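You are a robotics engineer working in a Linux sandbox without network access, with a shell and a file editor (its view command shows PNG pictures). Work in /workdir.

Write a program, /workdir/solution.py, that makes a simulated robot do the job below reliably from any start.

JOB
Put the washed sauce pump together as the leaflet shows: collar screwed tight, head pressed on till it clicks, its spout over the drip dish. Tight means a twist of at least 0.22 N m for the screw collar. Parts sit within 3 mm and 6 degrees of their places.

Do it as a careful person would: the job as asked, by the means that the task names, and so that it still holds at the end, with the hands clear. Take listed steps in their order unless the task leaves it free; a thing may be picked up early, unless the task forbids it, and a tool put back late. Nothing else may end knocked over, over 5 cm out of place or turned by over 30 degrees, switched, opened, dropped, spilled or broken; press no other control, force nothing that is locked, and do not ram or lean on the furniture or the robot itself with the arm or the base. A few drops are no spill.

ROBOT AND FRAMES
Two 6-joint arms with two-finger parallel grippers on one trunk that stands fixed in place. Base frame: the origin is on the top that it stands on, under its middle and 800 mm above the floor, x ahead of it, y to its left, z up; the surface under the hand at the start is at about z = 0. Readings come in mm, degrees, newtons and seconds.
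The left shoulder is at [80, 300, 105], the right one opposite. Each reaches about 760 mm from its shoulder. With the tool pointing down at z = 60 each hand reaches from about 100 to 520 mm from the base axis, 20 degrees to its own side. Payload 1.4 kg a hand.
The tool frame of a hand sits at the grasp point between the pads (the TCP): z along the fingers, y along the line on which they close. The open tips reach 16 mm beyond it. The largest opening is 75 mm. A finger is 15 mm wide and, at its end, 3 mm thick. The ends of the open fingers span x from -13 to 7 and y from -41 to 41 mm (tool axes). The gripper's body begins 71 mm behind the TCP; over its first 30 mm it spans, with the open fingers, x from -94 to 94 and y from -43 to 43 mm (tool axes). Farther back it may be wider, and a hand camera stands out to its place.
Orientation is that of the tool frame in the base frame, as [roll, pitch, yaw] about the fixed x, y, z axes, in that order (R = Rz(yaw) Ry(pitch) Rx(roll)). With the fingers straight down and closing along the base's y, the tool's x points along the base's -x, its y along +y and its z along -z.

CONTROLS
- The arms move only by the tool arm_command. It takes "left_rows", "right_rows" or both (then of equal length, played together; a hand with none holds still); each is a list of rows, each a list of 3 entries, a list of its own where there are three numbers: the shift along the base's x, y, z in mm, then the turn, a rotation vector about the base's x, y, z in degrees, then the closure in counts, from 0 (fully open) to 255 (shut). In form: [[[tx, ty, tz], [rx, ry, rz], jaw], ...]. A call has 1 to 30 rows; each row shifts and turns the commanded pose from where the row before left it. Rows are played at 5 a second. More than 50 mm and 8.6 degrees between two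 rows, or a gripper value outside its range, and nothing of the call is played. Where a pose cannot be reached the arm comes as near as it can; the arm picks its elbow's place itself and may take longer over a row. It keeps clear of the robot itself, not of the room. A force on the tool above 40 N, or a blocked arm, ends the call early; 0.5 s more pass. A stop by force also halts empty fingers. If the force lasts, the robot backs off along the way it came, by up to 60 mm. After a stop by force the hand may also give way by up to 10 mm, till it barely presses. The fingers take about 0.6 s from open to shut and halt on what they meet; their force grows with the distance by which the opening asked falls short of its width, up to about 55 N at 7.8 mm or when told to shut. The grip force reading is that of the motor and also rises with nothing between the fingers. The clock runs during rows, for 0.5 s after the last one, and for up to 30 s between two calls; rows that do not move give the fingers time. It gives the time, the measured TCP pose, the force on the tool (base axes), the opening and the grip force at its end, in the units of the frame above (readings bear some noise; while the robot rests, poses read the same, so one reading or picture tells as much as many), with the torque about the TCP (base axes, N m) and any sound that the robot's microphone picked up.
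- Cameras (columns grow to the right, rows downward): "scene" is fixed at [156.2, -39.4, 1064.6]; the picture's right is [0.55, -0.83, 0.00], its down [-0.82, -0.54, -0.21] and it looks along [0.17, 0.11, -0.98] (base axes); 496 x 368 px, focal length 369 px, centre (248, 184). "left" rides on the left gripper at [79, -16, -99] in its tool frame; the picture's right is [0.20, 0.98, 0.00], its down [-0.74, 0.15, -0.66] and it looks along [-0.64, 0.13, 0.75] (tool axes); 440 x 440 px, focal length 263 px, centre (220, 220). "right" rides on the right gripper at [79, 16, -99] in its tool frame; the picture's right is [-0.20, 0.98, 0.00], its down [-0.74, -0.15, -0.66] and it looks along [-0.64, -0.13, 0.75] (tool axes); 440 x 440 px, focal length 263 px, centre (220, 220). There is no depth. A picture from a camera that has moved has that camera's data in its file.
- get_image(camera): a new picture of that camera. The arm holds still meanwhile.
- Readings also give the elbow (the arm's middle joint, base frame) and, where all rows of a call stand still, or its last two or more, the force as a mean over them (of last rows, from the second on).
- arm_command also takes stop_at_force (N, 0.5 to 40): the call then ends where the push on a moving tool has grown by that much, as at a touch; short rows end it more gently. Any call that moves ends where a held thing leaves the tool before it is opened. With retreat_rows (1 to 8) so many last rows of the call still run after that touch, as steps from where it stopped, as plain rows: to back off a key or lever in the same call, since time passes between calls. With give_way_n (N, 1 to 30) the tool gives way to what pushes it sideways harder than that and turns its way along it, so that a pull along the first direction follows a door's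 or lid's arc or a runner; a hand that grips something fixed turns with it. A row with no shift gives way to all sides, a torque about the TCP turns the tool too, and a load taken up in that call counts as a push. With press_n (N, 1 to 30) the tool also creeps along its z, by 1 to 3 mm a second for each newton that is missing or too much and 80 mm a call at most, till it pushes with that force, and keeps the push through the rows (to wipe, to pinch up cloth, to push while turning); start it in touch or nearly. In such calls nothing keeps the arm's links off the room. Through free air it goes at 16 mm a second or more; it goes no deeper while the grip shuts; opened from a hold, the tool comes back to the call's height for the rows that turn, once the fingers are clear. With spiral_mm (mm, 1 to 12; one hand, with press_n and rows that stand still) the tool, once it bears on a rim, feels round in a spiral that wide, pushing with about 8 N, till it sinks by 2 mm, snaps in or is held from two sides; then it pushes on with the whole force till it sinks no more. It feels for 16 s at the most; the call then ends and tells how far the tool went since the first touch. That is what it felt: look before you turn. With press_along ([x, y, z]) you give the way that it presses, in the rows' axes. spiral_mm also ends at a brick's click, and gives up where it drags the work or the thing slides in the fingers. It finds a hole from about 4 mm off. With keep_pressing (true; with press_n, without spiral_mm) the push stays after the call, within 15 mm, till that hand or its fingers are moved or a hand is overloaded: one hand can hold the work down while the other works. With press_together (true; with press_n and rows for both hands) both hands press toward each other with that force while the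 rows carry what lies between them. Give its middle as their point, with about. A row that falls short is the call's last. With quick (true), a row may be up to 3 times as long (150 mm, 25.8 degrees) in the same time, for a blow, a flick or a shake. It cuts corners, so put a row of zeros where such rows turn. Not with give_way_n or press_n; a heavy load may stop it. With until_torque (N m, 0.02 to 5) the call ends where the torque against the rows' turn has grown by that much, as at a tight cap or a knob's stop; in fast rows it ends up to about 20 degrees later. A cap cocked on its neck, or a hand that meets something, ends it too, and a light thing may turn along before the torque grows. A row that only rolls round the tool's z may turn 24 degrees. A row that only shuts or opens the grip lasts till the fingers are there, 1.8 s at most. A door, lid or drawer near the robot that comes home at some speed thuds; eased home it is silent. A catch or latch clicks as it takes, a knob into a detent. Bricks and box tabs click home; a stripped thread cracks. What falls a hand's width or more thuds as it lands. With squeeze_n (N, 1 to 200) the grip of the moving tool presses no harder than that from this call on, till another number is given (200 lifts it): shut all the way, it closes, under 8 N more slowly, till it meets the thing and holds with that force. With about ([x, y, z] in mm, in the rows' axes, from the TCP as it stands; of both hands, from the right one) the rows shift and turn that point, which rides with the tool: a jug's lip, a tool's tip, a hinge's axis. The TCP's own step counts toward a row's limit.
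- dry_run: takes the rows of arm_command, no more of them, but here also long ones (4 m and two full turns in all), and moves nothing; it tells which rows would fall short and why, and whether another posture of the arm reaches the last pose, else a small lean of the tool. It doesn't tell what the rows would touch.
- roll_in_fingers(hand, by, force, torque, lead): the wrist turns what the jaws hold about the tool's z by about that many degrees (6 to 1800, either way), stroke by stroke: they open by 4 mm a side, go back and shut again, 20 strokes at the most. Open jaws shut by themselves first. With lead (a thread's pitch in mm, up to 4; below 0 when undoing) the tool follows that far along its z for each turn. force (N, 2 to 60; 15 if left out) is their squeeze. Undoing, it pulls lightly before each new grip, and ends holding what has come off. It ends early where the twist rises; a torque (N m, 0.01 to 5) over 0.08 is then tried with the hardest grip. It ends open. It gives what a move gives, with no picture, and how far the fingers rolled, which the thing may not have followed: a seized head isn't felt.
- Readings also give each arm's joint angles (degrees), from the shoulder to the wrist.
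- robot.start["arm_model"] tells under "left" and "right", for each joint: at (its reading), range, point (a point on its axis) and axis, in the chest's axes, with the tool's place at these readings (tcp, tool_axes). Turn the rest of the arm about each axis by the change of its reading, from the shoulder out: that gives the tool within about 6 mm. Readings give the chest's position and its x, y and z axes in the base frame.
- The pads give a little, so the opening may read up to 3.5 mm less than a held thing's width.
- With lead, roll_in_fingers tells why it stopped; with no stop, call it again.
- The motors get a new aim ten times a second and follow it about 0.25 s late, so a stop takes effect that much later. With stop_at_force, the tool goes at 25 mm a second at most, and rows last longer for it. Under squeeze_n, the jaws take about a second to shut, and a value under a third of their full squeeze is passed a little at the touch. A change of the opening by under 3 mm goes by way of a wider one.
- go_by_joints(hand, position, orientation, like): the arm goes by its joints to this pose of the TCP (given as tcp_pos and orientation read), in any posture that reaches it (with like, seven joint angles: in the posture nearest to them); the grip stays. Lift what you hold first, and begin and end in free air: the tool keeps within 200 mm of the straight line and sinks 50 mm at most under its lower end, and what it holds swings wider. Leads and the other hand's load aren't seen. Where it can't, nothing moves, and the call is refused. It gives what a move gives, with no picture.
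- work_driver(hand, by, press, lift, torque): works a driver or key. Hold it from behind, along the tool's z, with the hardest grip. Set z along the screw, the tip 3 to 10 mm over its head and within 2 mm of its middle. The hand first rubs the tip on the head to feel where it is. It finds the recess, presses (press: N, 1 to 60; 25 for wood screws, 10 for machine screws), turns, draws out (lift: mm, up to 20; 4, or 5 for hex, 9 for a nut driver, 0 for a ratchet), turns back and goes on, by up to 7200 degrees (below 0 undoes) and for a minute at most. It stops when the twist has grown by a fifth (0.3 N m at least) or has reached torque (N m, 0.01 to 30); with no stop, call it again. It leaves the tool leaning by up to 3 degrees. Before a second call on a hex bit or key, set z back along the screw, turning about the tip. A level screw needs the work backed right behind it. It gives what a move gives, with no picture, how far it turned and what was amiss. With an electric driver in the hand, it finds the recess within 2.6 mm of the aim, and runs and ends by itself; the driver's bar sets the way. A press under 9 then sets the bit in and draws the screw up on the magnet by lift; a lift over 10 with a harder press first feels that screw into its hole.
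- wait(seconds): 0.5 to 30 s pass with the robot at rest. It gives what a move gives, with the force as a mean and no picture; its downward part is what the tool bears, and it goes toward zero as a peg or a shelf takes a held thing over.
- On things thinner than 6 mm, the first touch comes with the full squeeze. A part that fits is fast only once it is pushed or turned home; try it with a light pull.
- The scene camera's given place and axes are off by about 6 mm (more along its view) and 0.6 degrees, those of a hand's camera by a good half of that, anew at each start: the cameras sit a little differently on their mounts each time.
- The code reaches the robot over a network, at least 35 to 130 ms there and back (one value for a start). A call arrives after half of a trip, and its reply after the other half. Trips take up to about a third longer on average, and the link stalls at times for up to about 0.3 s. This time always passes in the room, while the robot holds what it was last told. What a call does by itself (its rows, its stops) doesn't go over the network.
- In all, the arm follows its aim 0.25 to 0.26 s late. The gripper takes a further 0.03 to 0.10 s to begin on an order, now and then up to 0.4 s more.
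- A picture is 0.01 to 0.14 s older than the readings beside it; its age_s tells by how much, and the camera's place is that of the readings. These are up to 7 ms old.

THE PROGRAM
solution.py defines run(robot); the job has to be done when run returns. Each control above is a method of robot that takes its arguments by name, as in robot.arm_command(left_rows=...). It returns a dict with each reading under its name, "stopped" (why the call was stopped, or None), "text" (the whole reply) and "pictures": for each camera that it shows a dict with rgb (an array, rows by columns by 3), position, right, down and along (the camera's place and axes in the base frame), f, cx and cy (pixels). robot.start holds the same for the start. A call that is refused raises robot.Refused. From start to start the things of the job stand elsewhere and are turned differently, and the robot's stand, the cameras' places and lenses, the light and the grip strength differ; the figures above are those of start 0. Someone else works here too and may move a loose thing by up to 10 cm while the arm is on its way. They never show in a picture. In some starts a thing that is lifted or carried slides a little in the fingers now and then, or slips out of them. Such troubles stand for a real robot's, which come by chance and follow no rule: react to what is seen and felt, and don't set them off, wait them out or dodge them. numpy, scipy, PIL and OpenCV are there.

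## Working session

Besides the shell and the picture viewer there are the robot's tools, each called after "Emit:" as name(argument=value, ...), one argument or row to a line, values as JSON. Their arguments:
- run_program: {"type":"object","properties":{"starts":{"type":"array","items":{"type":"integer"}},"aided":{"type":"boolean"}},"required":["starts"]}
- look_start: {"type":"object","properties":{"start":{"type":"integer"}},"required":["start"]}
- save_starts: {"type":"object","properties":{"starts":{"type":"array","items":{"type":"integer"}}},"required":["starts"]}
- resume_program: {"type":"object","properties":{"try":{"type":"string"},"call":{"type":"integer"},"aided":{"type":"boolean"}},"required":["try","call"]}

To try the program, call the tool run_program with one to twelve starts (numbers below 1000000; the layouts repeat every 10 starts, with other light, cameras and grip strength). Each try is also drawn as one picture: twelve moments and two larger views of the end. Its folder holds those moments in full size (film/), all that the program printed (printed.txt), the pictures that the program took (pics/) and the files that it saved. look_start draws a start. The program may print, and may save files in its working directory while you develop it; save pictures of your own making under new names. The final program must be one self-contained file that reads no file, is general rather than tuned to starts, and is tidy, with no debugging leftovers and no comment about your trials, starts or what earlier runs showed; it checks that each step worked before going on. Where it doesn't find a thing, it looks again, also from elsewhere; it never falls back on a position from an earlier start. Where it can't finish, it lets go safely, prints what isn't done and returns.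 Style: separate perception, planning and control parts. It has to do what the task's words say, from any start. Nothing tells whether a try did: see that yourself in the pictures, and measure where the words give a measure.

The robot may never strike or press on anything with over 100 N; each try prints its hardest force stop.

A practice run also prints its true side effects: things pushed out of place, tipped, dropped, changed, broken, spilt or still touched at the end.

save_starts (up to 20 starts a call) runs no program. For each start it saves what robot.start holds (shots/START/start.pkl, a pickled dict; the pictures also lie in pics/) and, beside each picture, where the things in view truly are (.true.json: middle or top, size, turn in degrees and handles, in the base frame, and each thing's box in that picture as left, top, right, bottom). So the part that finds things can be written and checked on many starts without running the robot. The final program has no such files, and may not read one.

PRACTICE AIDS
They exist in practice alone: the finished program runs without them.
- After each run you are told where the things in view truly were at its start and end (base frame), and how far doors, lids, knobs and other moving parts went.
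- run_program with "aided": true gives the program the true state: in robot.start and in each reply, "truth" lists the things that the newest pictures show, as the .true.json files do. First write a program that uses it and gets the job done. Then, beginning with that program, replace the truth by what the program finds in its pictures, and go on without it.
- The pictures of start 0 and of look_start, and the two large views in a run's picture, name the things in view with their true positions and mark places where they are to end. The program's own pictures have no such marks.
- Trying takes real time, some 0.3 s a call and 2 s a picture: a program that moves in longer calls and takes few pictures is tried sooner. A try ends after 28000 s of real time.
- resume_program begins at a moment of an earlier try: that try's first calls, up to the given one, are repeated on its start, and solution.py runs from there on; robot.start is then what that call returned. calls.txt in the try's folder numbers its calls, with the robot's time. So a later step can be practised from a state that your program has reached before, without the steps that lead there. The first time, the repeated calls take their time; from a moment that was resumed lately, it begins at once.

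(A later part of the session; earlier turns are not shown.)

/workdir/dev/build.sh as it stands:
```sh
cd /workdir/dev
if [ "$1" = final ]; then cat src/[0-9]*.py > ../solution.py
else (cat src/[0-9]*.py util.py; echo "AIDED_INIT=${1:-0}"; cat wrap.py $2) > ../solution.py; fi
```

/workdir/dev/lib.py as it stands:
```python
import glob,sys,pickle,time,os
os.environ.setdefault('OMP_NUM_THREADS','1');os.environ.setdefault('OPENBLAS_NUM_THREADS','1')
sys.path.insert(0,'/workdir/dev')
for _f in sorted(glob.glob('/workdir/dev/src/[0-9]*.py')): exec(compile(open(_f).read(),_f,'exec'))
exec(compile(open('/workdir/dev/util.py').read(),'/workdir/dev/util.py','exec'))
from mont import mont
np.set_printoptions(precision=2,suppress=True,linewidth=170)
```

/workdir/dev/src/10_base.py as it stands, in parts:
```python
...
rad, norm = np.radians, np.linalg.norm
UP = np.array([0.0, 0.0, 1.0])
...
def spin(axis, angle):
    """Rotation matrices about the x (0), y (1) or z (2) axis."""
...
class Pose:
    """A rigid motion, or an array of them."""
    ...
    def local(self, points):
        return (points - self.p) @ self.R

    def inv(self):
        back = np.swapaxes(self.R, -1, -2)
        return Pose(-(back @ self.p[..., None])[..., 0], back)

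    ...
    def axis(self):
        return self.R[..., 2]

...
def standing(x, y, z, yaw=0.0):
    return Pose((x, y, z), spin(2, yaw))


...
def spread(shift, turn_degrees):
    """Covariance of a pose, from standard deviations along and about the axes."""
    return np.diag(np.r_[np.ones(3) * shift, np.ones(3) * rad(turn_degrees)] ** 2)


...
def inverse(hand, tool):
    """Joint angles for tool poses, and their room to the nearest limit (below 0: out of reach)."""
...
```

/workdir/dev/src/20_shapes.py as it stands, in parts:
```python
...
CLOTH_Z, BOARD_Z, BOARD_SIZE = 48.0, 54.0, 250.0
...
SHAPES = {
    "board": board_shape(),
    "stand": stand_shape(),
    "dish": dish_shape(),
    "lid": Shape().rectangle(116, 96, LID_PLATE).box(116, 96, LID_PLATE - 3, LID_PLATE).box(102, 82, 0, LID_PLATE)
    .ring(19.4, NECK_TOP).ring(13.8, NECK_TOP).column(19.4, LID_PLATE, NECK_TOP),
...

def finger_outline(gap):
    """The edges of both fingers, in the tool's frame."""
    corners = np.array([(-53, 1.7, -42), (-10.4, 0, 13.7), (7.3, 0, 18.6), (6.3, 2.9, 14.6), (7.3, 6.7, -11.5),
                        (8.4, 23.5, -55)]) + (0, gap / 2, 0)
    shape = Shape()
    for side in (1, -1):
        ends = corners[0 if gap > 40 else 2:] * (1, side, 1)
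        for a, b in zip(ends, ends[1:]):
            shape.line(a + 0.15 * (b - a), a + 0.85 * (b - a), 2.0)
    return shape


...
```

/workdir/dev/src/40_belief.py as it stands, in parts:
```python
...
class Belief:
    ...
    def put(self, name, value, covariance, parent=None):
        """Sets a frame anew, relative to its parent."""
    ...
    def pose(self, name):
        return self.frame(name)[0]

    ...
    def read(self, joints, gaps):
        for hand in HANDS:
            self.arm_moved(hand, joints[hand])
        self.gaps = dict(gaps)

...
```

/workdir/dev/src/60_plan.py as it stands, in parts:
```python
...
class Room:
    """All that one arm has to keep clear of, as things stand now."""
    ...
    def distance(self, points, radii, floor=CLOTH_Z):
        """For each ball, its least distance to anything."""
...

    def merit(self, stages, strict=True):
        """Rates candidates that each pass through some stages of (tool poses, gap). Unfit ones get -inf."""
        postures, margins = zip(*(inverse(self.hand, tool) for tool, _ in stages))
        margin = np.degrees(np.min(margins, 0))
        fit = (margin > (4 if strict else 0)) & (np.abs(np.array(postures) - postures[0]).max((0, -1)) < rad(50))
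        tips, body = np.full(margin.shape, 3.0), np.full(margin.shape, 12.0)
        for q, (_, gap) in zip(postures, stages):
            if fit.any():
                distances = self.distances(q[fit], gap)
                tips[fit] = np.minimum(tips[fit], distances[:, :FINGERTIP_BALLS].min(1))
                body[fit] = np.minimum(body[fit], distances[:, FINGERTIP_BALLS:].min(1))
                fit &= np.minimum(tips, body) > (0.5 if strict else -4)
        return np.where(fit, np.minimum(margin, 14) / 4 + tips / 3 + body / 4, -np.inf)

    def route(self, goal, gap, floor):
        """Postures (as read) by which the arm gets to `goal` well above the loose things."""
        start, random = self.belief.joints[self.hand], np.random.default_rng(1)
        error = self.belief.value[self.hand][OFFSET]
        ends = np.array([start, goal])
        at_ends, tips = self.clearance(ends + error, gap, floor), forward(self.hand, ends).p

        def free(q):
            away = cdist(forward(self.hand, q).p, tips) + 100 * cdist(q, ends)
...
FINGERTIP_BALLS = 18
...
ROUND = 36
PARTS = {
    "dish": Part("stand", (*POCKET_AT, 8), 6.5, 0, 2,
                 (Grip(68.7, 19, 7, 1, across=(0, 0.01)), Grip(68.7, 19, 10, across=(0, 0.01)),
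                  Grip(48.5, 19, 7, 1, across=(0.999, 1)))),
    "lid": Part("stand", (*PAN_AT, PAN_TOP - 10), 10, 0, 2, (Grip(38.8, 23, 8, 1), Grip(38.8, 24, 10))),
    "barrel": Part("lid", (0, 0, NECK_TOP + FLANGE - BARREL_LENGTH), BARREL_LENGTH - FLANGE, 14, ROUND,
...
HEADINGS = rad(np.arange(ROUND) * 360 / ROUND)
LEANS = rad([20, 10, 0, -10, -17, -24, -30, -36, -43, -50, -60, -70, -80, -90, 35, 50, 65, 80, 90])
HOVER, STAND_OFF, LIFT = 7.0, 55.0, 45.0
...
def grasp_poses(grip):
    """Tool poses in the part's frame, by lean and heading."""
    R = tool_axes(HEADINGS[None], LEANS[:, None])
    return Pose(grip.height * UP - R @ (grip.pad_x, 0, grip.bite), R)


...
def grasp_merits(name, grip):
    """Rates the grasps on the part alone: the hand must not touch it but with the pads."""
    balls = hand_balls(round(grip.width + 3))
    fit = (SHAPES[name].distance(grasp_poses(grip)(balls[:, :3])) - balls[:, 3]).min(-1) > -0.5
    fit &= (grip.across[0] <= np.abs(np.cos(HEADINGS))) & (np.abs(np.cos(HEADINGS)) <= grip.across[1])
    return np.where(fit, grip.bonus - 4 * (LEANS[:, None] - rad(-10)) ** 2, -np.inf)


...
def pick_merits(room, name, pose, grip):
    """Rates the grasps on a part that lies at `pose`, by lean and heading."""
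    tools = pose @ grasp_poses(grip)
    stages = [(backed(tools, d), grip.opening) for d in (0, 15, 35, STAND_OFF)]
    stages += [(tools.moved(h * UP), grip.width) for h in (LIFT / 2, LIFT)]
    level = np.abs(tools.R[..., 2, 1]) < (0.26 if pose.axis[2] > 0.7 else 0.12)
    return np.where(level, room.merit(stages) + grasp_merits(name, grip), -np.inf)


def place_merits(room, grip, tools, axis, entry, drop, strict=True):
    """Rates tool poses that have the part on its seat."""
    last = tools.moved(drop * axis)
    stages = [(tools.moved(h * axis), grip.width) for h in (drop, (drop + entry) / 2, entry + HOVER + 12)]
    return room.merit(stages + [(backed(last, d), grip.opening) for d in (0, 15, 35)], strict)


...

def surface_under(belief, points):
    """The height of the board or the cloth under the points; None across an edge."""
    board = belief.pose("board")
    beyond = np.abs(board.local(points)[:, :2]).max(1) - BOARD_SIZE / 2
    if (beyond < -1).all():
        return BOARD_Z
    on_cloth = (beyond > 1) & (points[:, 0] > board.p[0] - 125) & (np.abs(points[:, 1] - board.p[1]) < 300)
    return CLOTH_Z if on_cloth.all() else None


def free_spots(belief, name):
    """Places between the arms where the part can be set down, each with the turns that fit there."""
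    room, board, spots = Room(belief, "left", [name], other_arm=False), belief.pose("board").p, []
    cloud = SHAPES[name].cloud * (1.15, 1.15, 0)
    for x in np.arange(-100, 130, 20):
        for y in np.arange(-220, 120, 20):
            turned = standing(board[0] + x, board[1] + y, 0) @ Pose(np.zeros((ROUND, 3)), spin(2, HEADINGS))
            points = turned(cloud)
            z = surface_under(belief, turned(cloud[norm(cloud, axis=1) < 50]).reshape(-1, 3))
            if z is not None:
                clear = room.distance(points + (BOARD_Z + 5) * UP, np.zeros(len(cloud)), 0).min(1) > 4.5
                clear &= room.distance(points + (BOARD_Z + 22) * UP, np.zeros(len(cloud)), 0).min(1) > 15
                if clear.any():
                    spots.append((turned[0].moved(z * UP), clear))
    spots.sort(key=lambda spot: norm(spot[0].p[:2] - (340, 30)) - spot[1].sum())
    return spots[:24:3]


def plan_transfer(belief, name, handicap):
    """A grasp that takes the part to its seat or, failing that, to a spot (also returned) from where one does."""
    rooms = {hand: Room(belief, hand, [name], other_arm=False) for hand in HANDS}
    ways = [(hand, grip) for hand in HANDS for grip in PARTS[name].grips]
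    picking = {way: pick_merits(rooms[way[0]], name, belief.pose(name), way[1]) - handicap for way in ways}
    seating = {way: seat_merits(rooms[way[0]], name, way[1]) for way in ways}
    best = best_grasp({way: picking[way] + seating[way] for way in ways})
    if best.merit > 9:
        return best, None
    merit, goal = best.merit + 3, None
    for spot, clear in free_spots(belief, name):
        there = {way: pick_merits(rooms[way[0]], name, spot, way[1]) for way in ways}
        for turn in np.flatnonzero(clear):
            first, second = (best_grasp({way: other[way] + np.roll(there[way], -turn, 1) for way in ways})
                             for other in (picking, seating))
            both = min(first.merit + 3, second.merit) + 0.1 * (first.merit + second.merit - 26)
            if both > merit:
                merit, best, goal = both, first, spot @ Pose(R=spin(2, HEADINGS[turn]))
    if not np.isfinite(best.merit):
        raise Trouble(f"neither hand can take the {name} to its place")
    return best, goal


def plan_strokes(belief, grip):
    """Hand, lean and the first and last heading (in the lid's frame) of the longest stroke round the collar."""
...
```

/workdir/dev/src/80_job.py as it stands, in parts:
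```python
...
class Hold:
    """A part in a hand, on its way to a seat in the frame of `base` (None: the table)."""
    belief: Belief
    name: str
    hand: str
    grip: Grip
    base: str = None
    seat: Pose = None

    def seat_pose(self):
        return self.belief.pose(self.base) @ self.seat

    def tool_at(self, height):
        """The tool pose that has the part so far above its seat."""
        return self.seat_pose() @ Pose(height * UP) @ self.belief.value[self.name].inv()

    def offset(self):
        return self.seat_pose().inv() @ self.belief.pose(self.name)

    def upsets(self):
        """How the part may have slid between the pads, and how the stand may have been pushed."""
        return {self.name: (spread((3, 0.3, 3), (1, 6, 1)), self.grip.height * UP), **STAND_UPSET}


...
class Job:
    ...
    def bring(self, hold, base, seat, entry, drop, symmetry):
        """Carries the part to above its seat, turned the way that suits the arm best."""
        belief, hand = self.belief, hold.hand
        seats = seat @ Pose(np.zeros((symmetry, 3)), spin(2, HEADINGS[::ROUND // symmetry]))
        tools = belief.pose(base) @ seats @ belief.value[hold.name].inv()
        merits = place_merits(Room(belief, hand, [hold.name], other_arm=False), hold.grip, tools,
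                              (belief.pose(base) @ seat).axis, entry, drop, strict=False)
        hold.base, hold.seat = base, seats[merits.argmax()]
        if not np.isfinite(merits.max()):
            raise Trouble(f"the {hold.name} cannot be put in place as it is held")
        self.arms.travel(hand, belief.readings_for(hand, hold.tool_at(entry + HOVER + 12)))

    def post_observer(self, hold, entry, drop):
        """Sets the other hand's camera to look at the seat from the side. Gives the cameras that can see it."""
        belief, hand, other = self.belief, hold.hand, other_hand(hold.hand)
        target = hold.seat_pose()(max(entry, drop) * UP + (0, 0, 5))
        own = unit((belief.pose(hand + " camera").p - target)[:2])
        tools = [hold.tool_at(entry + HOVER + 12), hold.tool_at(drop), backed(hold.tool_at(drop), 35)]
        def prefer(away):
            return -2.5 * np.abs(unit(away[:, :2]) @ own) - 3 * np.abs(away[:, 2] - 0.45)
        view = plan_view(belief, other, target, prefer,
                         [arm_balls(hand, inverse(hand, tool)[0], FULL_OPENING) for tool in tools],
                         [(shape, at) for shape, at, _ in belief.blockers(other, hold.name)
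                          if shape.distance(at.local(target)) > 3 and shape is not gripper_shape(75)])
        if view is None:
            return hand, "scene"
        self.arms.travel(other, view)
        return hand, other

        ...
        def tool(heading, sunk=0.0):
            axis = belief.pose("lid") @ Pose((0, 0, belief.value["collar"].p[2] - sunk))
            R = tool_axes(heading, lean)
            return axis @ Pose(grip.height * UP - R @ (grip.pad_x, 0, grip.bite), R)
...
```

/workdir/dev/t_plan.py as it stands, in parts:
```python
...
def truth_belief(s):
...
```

```bash
cd /workdir/dev; python3 - <<'E'
p='src/60_plan.py';s=open(p).read()
a=s.index("def surface_under");b=s.index("def plan_transfer")
s=s[:a]+'''def surface_under(belief, points):
    """The height of the board or the cloth under each set of points; NaN across an edge."""
    board = belief.pose("board")
    beyond = np.abs(board.local(points)[..., :2]).max(-1) - BOARD_SIZE / 2
    on_cloth = (beyond > 2) & (points[..., 0] > board.p[0] - 125) & (np.abs(points[..., 1] - board.p[1]) < 300)
    return np.select([(beyond < -2).all(-1), on_cloth.all(-1)], [BOARD_Z, CLOTH_Z], np.nan)


def free_spots(belief, name):
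    """Some well-spread places between the arms to set the part down, each with the turns that fit there."""
    room, board, spots = Room(belief, "left", [name], other_arm=False), belief.pose("board").p, []
    cloud = spin(2, HEADINGS) @ np.unique(SHAPES[name].cloud * (1, 1, 0), axis=0).T
    cloud, sizes = np.swapaxes(cloud, 1, 2), np.zeros(cloud.shape[-1])
    for x in np.arange(-110, 170, 15):
        for y in np.arange(-250, 130, 15):
            points = cloud + (board[0] + x, board[1] + y, 0)
            heights = surface_under(belief, points)
            if np.isfinite(heights).any():
                z = np.nanmax(heights)
                clear = (heights == z) & (room.distance(points + (BOARD_Z + 6) * UP, sizes, 0).min(1) > 5.5)
                space = room.distance(points + (BOARD_Z + 40) * UP, sizes, 0).min(1)
                clear &= (space > 15) & (room.distance(points + (BOARD_Z + 18) * UP, sizes, 0).min(1) > 12)
                if clear.any():
                    spot = standing(board[0] + x, board[1] + y, z)
                    spots.append((norm(spot.p[:2] - (330, 20)) - 2 * clear.sum() - 3 * space[clear].mean(), spot, clear))
    chosen = []
    for _, spot, clear in sorted(spots, key=lambda entry: entry[0]):
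        if all(norm(spot.p - other.p) > 35 for other, _ in chosen):
            chosen.append((spot, clear))
    return chosen[:14]


'''+s[b:]
open(p,'w').write(s)
E
sh build.sh 1; for s in 0 1 2 3 4 5 6 7 8 9; do echo $s; done | xargs -P2 -n1 python3 fake.py; for s in 0 1 2 3 4 5 6 7 8 9; do echo == $s; grep -e '-> plan_' -e '!!' /tmp/fake$s/trace.txt | cut -c14-150 | sed 's/plan_transfer//' | tr '\n' ' '; echo; done
```

```text
Not done: neither hand can take the barrel to its place
0 t 134 pics 35 calls 77 cpu 10
Not done: neither hand can turn the collar
1 t 336 pics 95 calls 206 cpu 14
Not done: neither hand can turn the collar
2 t 317 pics 90 calls 196 cpu 11
Not done: neither hand can turn the collar
3 t 352 pics 95 calls 212 cpu 15
Not done: neither hand can turn the collar
4 t 318 pics 90 calls 194 cpu 11
Not done: neither hand can take the ball to its place
6 t 169 pics 46 calls 99 cpu 11
Not done: neither hand can turn the collar
5 t 372 pics 95 calls 213 cpu 15
Not done: neither hand can turn the collar
7 t 336 pics 90 calls 197 cpu 11
Not done: neither hand can turn the collar
8 t 370 pics 95 calls 211 cpu 16
Not done: neither hand can turn the collar
9 t 357 pics 95 calls 211 cpu 15
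== 0
 [left m14.4 w69 b10 lean-30,None] 0.2s  [left m13.7 w39 b10 lean-43,None] 0.1s  Trouble neither hand can take the barrel to its place Trouble neither hand can take the barrel to its place 
== 1
 [left m16.8 w69 b7 lean-17,(318.0 168.0 54.0)(0.0 0.0)180] 2.3s  [right m14.2 w69 b10 lean-30,None] 0.2s  [left m14.8 w39 b10 lean-24,None] 0.2s  [right m14.9 w37 b6 lean-36,None] 0.1s  [left m10.8 w14 b12 lean-30,None] 0.1s  [left m15.5 w18 b6 lean-30,None] 0.2s  [right m15.5 w10 b4 lean-30,None] 0.1s  [left m14.6 w52 b6 lean-30,None] 0.2s  Trouble neither hand can turn the collar Trouble neither hand can turn the collar 
== 2
 [left m14.4 w69 b10 lean-30,None] 0.2s  [left m13.7 w39 b10 lean-43,None] 0.2s  [left m13.8 w37 b6 lean-50,None] 0.1s  [right m13.8 w14 b12 lean-24,None] 0.1s  [right m15.8 w18 b6 lean-24,None] 0.2s  [right m14.7 w10 b4 lean-43,None] 0.1s  [right m14.0 w52 b9 lean-30,None] 0.2s  Trouble neither hand can turn the collar Trouble neither hand can turn the collar 
== 3
 [left m16.9 w69 b7 lean-10,(264.0 145.0 54.0)(0.0 0.0)0] 1.9s  [right m14.4 w69 b10 lean-30,None] 0.2s  [left m14.5 w39 b10 lean-30,None] 0.1s  [left m14.4 w37 b6 lean-43,None] 0.1s  [right m13.8 w14 b12 lean-24,None] 0.1s  [right m15.8 w18 b6 lean-24,None] 0.2s  [left m14.7 w10 b4 lean-43,None] 0.1s  [left m13.5 w52 b9 lean-36,None] 0.2s  Trouble neither hand can turn the collar Trouble neither hand can turn the collar 
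== 4
 [left m14.4 w69 b10 lean-30,None] 0.2s  [left m14.2 w39 b10 lean-36,None] 0.1s  [right m14.4 w37 b6 lean-43,None] 0.1s  [left m12.9 w14 b12 lean-36,None] 0.1s  [right m15.8 w18 b6 lean-24,None] 0.2s  [left m14.7 w10 b4 lean-43,None] 0.1s  [right m14.0 w52 b9 lean-30,None] 0.2s  Trouble neither hand can turn the collar Trouble neither hand can turn the collar 
== 5
 [left m16.4 w69 b7 lean-10,(307.0 110.0 54.0)(0.0 0.0)0] 2.3s  [right m14.4 w69 b10 lean-30,None] 0.2s  [left m13.7 w39 b10 lean-43,None] 0.2s  [right m14.9 w37 b6 lean-36,None] 0.1s  [right m13.4 w14 b12 lean-30,None] 0.1s  [left m13.9 w18 b6 lean-50,None] 0.2s  [right m15.5 w10 b4 lean-30,None] 0.1s  [right m14.0 w52 b9 lean-30,None] 0.2s  Trouble neither hand can turn the collar Trouble neither hand can turn the collar 
== 6
 [right m13.9 w69 b10 lean-30,None] 0.2s  [left m14.5 w39 b10 lean-30,None] 0.2s  [right m14.9 w37 b6 lean-36,None] 0.1s  Trouble neither hand can take the ball to its place Trouble neither hand can take the ball to its place 
== 7
 [left m13.6 w69 b10 lean-30,None] 0.2s  [right m14.2 w39 b10 lean-36,None] 0.2s  [right m14.9 w37 b6 lean-36,None] 0.1s  [right m13.8 w14 b12 lean-24,None] 0.1s  [right m15.8 w18 b6 lean-24,None] 0.2s  [left m13.0 w10 b4 lean-60,None] 0.1s  [right m14.0 w52 b9 lean-30,None] 0.2s  Trouble neither hand can turn the collar Trouble neither hand can turn the collar 
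== 8
 [left m17.0 w48 b7 lean-10,(212.0 110.0 54.0)(0.0 0.0)0] 2.5s  [right m13.1 w69 b10 lean-30,None] 0.2s  [left m14.4 w39 b10 lean-30,None] 0.2s  [right m14.9 w37 b6 lean-36,None] 0.1s  [left m12.9 w14 b12 lean-36,None] 0.1s  [left m15.1 w18 b6 lean-36,None] 0.2s  [right m15.5 w10 b4 lean-30,None] 0.1s  [right m13.5 w52 b9 lean-36,None] 0.1s  Trouble neither hand can turn the collar Trouble neither hand can turn the collar 
== 9
 [left m16.2 w69 b7 lean-10,(212.0 110.0 54.0)(0.0 0.0)180] 2.2s  [right m12.3 w69 b10 lean-24,None] 0.3s  [left m14.5 w39 b10 lean-30,None] 0.2s  [right m14.9 w37 b6 lean-36,None] 0.1s  [left m10.0 w14 b12 lean-36,None] 0.1s  [right m15.8 w18 b6 lean-24,None] 0.2s  [right m15.5 w10 b4 lean-30,None] 0.2s  [left m13.5 w52 b9 lean-36,None] 0.1s  Trouble neither hand can turn the collar Trouble neither hand can turn the collar 
```

```bash
cd /workdir/dev; python3 - <<'E'
p='src/60_plan.py';s=open(p).read()
a=s.index("    def merit(self");b=s.index("    def route(")
s=s[:a]+'''    def merit(self, stages):
        """Rates candidates that each pass through some stages of (tool poses, gap). Unfit ones get -inf."""
        postures, margins = zip(*(inverse(self.hand, tool) for tool, _ in stages))
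        margin = np.degrees(np.min(margins, 0))
        fit = (margin > 1) & (np.abs(np.array(postures) - postures[0]).max((0, -1)) < rad(50))
        fit &= np.abs(stages[0][0].R[..., 2, 1]) < 0.3
        tips, body = np.full(margin.shape, 3.0), np.full(margin.shape, 12.0)
        for q, (_, gap) in zip(postures, stages):
            if fit.any():
                distances = self.distances(q[fit], gap)
                tips[fit] = np.minimum(tips[fit], distances[:, :FINGERTIP_BALLS].min(1))
                body[fit] = np.minimum(body[fit], distances[:, FINGERTIP_BALLS:].min(1))
                fit &= np.minimum(tips, body) > -3
        merit = np.interp(margin, (1, 4, 14), (-3, 1, 3.5)) + np.interp(tips, (-3, 0.5, 3), (-7, 0, 1)) + \\
            np.interp(body, (-3, 0.5, 12), (-7, 0, 3))
        return np.where(fit, merit, -np.inf)

'''+s[b:]
s=s.replace("entry, drop, strict=True):","entry, drop):").replace("for d in (0, 15, 35)], strict)","for d in (0, 15, 35)])")
s=s.replace('''    level = np.abs(tools.R[..., 2, 1]) < (0.26 if pose.axis[2] > 0.7 else 0.12)
    return np.where(level, room.merit(stages) + grasp_merits(name, grip), -np.inf)
''','''    return room.merit(stages) + grasp_merits(name, grip) - 30 * tools.R[..., 2, 1] ** 2
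''')
s=s.replace("LEANS = rad([20, 10, 0, -10, -17, -24, -30, -36, -43, -50, -60, -70, -80, -90, 35, 50, 65, 80, 90])","LEANS = rad([-130, -115, -100, -90, -80, -70, -60, -50, -43, -36, -30, -24, -17, -10, 0, 10, 20, 35, 45, 55, 65, 80, 95,\n             110, 120, 130])")
s=s.replace("grip.bonus - 4 * (LEANS[:, None] - rad(-10)) ** 2","grip.bonus - np.minimum(4 * (LEANS[:, None] - rad(-10)) ** 2, 3)")
a=s.index("def free_spots");b=s.index("def plan_transfer")
s=s[:a]+'''def free_spots(belief, name, attitude, count):
    """Some well-spread places between the arms to set the part down, each with the turns that fit there."""
    room, board, spots = Room(belief, "left", [name], other_arm=False), belief.pose("board").p, []
    cloud = Pose(np.zeros((ROUND, 3)), spin(2, HEADINGS))(np.unique(attitude(SHAPES[name].cloud) * (1, 1, 0), axis=0))
    sizes = np.zeros(cloud.shape[1])
    for x in np.arange(-110, 170, 15):
        for y in np.arange(-250, 130, 15):
            points = cloud + (board[0] + x, board[1] + y, 0)
            heights = surface_under(belief, points)
            if np.isfinite(heights).any():
                z = np.nanmax(heights)
                low, middle, high = (room.distance(points + (BOARD_Z + h) * UP, sizes, 0).min(1) for h in (6, 18, 40))
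                clear = (heights == z) & (low > 5.5) & (middle > 12) & (high > 15)
                if clear.any():
                    spot = standing(board[0] + x, board[1] + y, z)
                    spots.append((norm(spot.p[:2] - (330, 20)) - 2 * clear.sum() - 3 * high[clear].mean(), spot, clear))
    chosen = []
    for _, spot, clear in sorted(spots, key=lambda entry: entry[0]):
        if all(norm(spot.p - other.p) > 35 for other, _ in chosen):
            chosen.append((spot, clear))
    return chosen[:count]


def stopovers(belief, name):
    """Poses in which the part may be set down, each with the turns about its own axis that fit."""
    found = free_spots(belief, name, Pose(), 14)
    if belief.pose(name).axis[2] < 0.7 and name in LYING:
        for spot, clear in free_spots(belief, name, LYING[name], 4):
            found += [(spot @ Pose(R=spin(2, heading)) @ LYING[name], np.ones(ROUND, bool))
                      for heading in HEADINGS[::3][clear[::3]]]
    return found


'''+s[b:]
s=s.replace("for spot, clear in free_spots(belief, name):\n        there","for spot, clear in stopovers(belief, name):\n        there").replace("if best.merit > 9:","if best.merit > 8:")
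open(p,'w').write(s)
p='src/20_shapes.py';s=open(p).read()
s=s.replace('''

def finger_outline''','''
LYING = {name: Pose((-length / 2, 0, height), spin(1, rad(90 - slope))) for name, length, height, slope in
         (("barrel", 88, 13.4, 3.4), ("spring", 40, 9.2, 0), ("piston", 75, 10.3, -4.1))}


def finger_outline''')
open(p,'w').write(s)
p='src/80_job.py';s=open(p).read()
s=s.replace('''    seat: Pose = None

    def seat_pose(self):
        return self.belief.pose(self.base) @ self.seat
''','''    seat: Pose = None

    def seat_pose(self):
        """The seat's place, with the axes of the base."""
        return self.belief.pose(self.base) @ Pose(self.seat.p)
''').replace("self.seat_pose() @ Pose(height * UP) @","self.seat_pose() @ Pose(height * UP, self.seat.R) @").replace("return self.seat_pose().inv() @ self.belief.pose(self.name)","return self.seat_pose().inv() @ self.belief.pose(self.name) @ Pose(R=self.seat.R.T)")
s=s.replace("(belief.pose(base) @ seat).axis, entry, drop, strict=False)","belief.pose(base).axis, entry, drop) - 30 * tools.R[:, 2, 1] ** 2")
open(p,'w').write(s)
E
cat > t.py <<'E'
from t_plan import *
B,T=truth_belief(3)
for n,part in PARTS.items():
    if n!='head':B.put(n,Pose(part.seat),spread(1,1),part.base)
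g=PARTS['collar'].grips[0];tools=B.pose('collar')@grasp_poses(g)
m=Room(B,'right',['collar'],False).merit([(tools,75)])
for l,r in zip(LEANS,m):print('%4.0f'%np.degrees(l),''.join('#' if x>3 else '+' if x>-99 else '.' for x in r))
print(plan_strokes(B,g))
B,T=truth_belief(0)
for n in('dish','lid'):B.put(n,Pose(PARTS[n].seat),spread(1,1),'stand')
for a in range(0,360,30):
    B.put('barrel',standing(524,-59,48,rad(a))@LYING['barrel'],spread(1,1));o=[];t=time.time()
    try:
        for k in range(3):
            g,spot=plan_transfer(B,'barrel',0);o.append((g.hand,round(g.merit,1),g.grip.width,round(np.degrees(np.arctan2(g.tool.R[2,0],-g.tool.R[2,2]))),None if spot is None else (spot.p.round().tolist(),spot.axis.round(1).tolist())))
            if spot is None:break
            B.put('barrel',spot,spread(1,1))
    except Trouble as e:o.append(e)
    print(a,o,round(time.time()-t))
E
python3 t.py
```

```text
-130 ....................................
-115 ....................................
-100 ....................................
 -90 +#####..............................
 -80 #############.......................
 -70 #############+.....................#
 -60 ##############.....................#
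 -50 ##############.....................#
 -43 ##############.....................#
 -36 ##############.....................#
 -30 ##############.....................#
 -24 #############+.....................#
 -17 #############.......................
 -10 ...+#####+..........................
   0 ....................................
  10 ..................#...........#.....
  20 .................##...........##....
  35 .................##+.........###....
  45 .................###.........###....
  55 .................##+.........###....
  65 ..............................##....
  80 ....................................
  95 ....................................
 110 ....................................
 120 ....................................
 130 ....................................
('right', np.float64(-0.6283185307179586), np.float64(2.0943951023931953), np.float64(0.0))
0 [('left', np.float64(3.7), 37.3, -130, ([305.0, 138.0, 67.0], [0.5, -0.9, 0.1])), ('right', np.float64(11.7), 37.3, -80, None)] 4
30 [('right', np.float64(-4.7), 27.3, -115, ([327.0, 56.0, 67.0], [0.0, 1.0, 0.1])), ('left', np.float64(9.7), 37.3, -80, None)] 4
60 [('right', np.float64(5.5), 37.3, -115, ([305.0, 62.0, 67.0], [0.5, 0.9, 0.1])), ('left', np.float64(11.7), 37.3, -80, None)] 4
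90 [('right', np.float64(5.0), 37.3, -115, ([305.0, 62.0, 67.0], [0.5, 0.9, 0.1])), ('left', np.float64(11.7), 37.3, -80, None)] 4
120 [('left', np.float64(10.2), 37.3, 45, ([342.0, 70.0, 54.0], [0.0, 0.0, 1.0])), ('right', np.float64(14.8), 37.3, -36, None)] 4
150 [('right', np.float64(8.4), 37.3, -70, None)] 0
180 [Trouble('neither hand can take the barrel to its place')] 4
210 [Trouble('neither hand can take the barrel to its place')] 4
240 [Trouble('neither hand can take the barrel to its place')] 4
270 [('right', np.float64(13.6), 37.3, -43, None)] 0
300 [Trouble('neither hand can take the barrel to its place')] 4
330 [('right', np.float64(7.1), 37.3, -115, ([305.0, 62.0, 67.0], [0.5, 0.9, 0.1])), ('left', np.float64(11.7), 37.3, -80, None)] 5
```

```bash
cd /workdir; ls -la . dev dev/src runs
```

```text
.:
total 112
drwxr-xr-x  7 agent agent  4096 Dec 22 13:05 .
drwxr-xr-x 22 root  root   4096 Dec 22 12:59 ..
drwxr-xr-x  4 agent agent  4096 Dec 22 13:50 dev
drwxr-xr-x  2 agent agent  4096 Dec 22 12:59 pics
drwxr-xr-x 10 agent agent  4096 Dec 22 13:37 runs
drwxr-xr-x 22 agent agent  4096 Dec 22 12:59 shots
-rw-r--r--  1 agent agent 80821 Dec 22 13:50 solution.py
drwxr-xr-x  3 agent agent  4096 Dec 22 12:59 start0

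dev:
total 140
drwxr-xr-x 4 agent agent  4096 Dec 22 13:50 .
drwxr-xr-x 7 agent agent  4096 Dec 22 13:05 ..
-rw-r--r-- 1 agent agent  3115 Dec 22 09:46 ba.py
-rw-r--r-- 1 agent agent   174 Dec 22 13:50 build.sh
-rw-r--r-- 1 agent agent  1581 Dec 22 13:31 crops.py
-rw-r--r-- 1 agent agent   640 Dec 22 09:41 data.py
-rw-r--r-- 1 agent agent 10159 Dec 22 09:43 edge0.py
-rw-r--r-- 1 agent agent  1364 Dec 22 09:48 err.py
-rw-r--r-- 1 agent agent  2909 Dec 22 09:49 err2.py
-rw-r--r-- 1 agent agent  1007 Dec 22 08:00 exp1.py
-rw-r--r-- 1 agent agent  2379 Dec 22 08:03 exp2.py
-rw-r--r-- 1 agent agent  1340 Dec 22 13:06 exp3.py
-rw-r--r-- 1 agent agent  2297 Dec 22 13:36 exp4.py
-rw-r--r-- 1 agent agent  1657 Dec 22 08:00 exp_base.py
-rw-r--r-- 1 agent agent  2187 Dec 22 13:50 fake.py
-rw-r--r-- 1 agent agent  2901 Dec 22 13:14 fing.py
-rw-r--r-- 1 agent agent  1028 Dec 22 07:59 k0.py
-rw-r--r-- 1 agent agent  2414 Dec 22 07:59 kin.py
-rw-r--r-- 1 agent agent   424 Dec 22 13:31 lib.py
-rw-r--r-- 1 agent agent    92 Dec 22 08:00 mk.sh
-rw-r--r-- 1 agent agent   858 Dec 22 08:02 mont.py
-rw-r--r-- 1 agent agent  1320 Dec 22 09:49 ortho.py
drwxr-xr-x 2 agent agent  4096 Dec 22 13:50 src
-rw-r--r-- 1 agent agent  1567 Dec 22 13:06 stiff.py
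-rw-r--r-- 1 agent agent  1026 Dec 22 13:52 t.py
-rw-r--r-- 1 agent agent  1469 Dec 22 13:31 t_ekf.py
-rw-r--r-- 1 agent agent  1377 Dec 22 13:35 t_plan.py
-rw-r--r-- 1 agent agent   822 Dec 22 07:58 tab.py
-rw-r--r-- 1 agent agent  4003 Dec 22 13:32 tune.py
-rw-r--r-- 1 agent agent  1241 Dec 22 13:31 util.py
drwxr-xr-x 2 agent agent  4096 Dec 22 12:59 v
-rw-r--r-- 1 agent agent  7116 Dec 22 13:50 wrap.py

dev/src:
total 96
drwxr-xr-x 2 agent agent  4096 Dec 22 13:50 .
drwxr-xr-x 4 agent agent  4096 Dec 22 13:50 ..
-rw-r--r-- 1 agent agent  6872 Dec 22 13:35 10_base.py
-rw-r--r-- 1 agent agent  9682 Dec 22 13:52 20_shapes.py
-rw-r--r-- 1 agent agent  8368 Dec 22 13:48 30_picture.py
-rw-r--r-- 1 agent agent  8791 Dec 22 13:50 40_belief.py
-rw-r--r-- 1 agent agent 18814 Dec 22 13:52 60_plan.py
-rw-r--r-- 1 agent agent  6081 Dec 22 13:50 70_control.py
-rw-r--r-- 1 agent agent 14641 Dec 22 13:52 80_job.py

runs:
total 40
drwxr-xr-x 10 agent agent 4096 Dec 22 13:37 .
drwxr-xr-x  7 agent agent 4096 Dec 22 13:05 ..
drwxr-xr-x  3 agent agent 4096 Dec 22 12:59 002_start1
drwxr-xr-x  2 agent agent 4096 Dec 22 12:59 003_start8
drwxr-xr-x  2 agent agent 4096 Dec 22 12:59 004_start15
drwxr-xr-x  2 agent agent 4096 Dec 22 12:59 004_start3
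drwxr-xr-x  2 agent agent 4096 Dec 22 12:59 004_start8
drwxr-xr-x  4 agent agent 4096 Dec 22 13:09 005_start8
drwxr-xr-x  4 agent agent 4096 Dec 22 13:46 006_start15
drwxr-xr-x  4 agent agent 4096 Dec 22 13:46 006_start3
```

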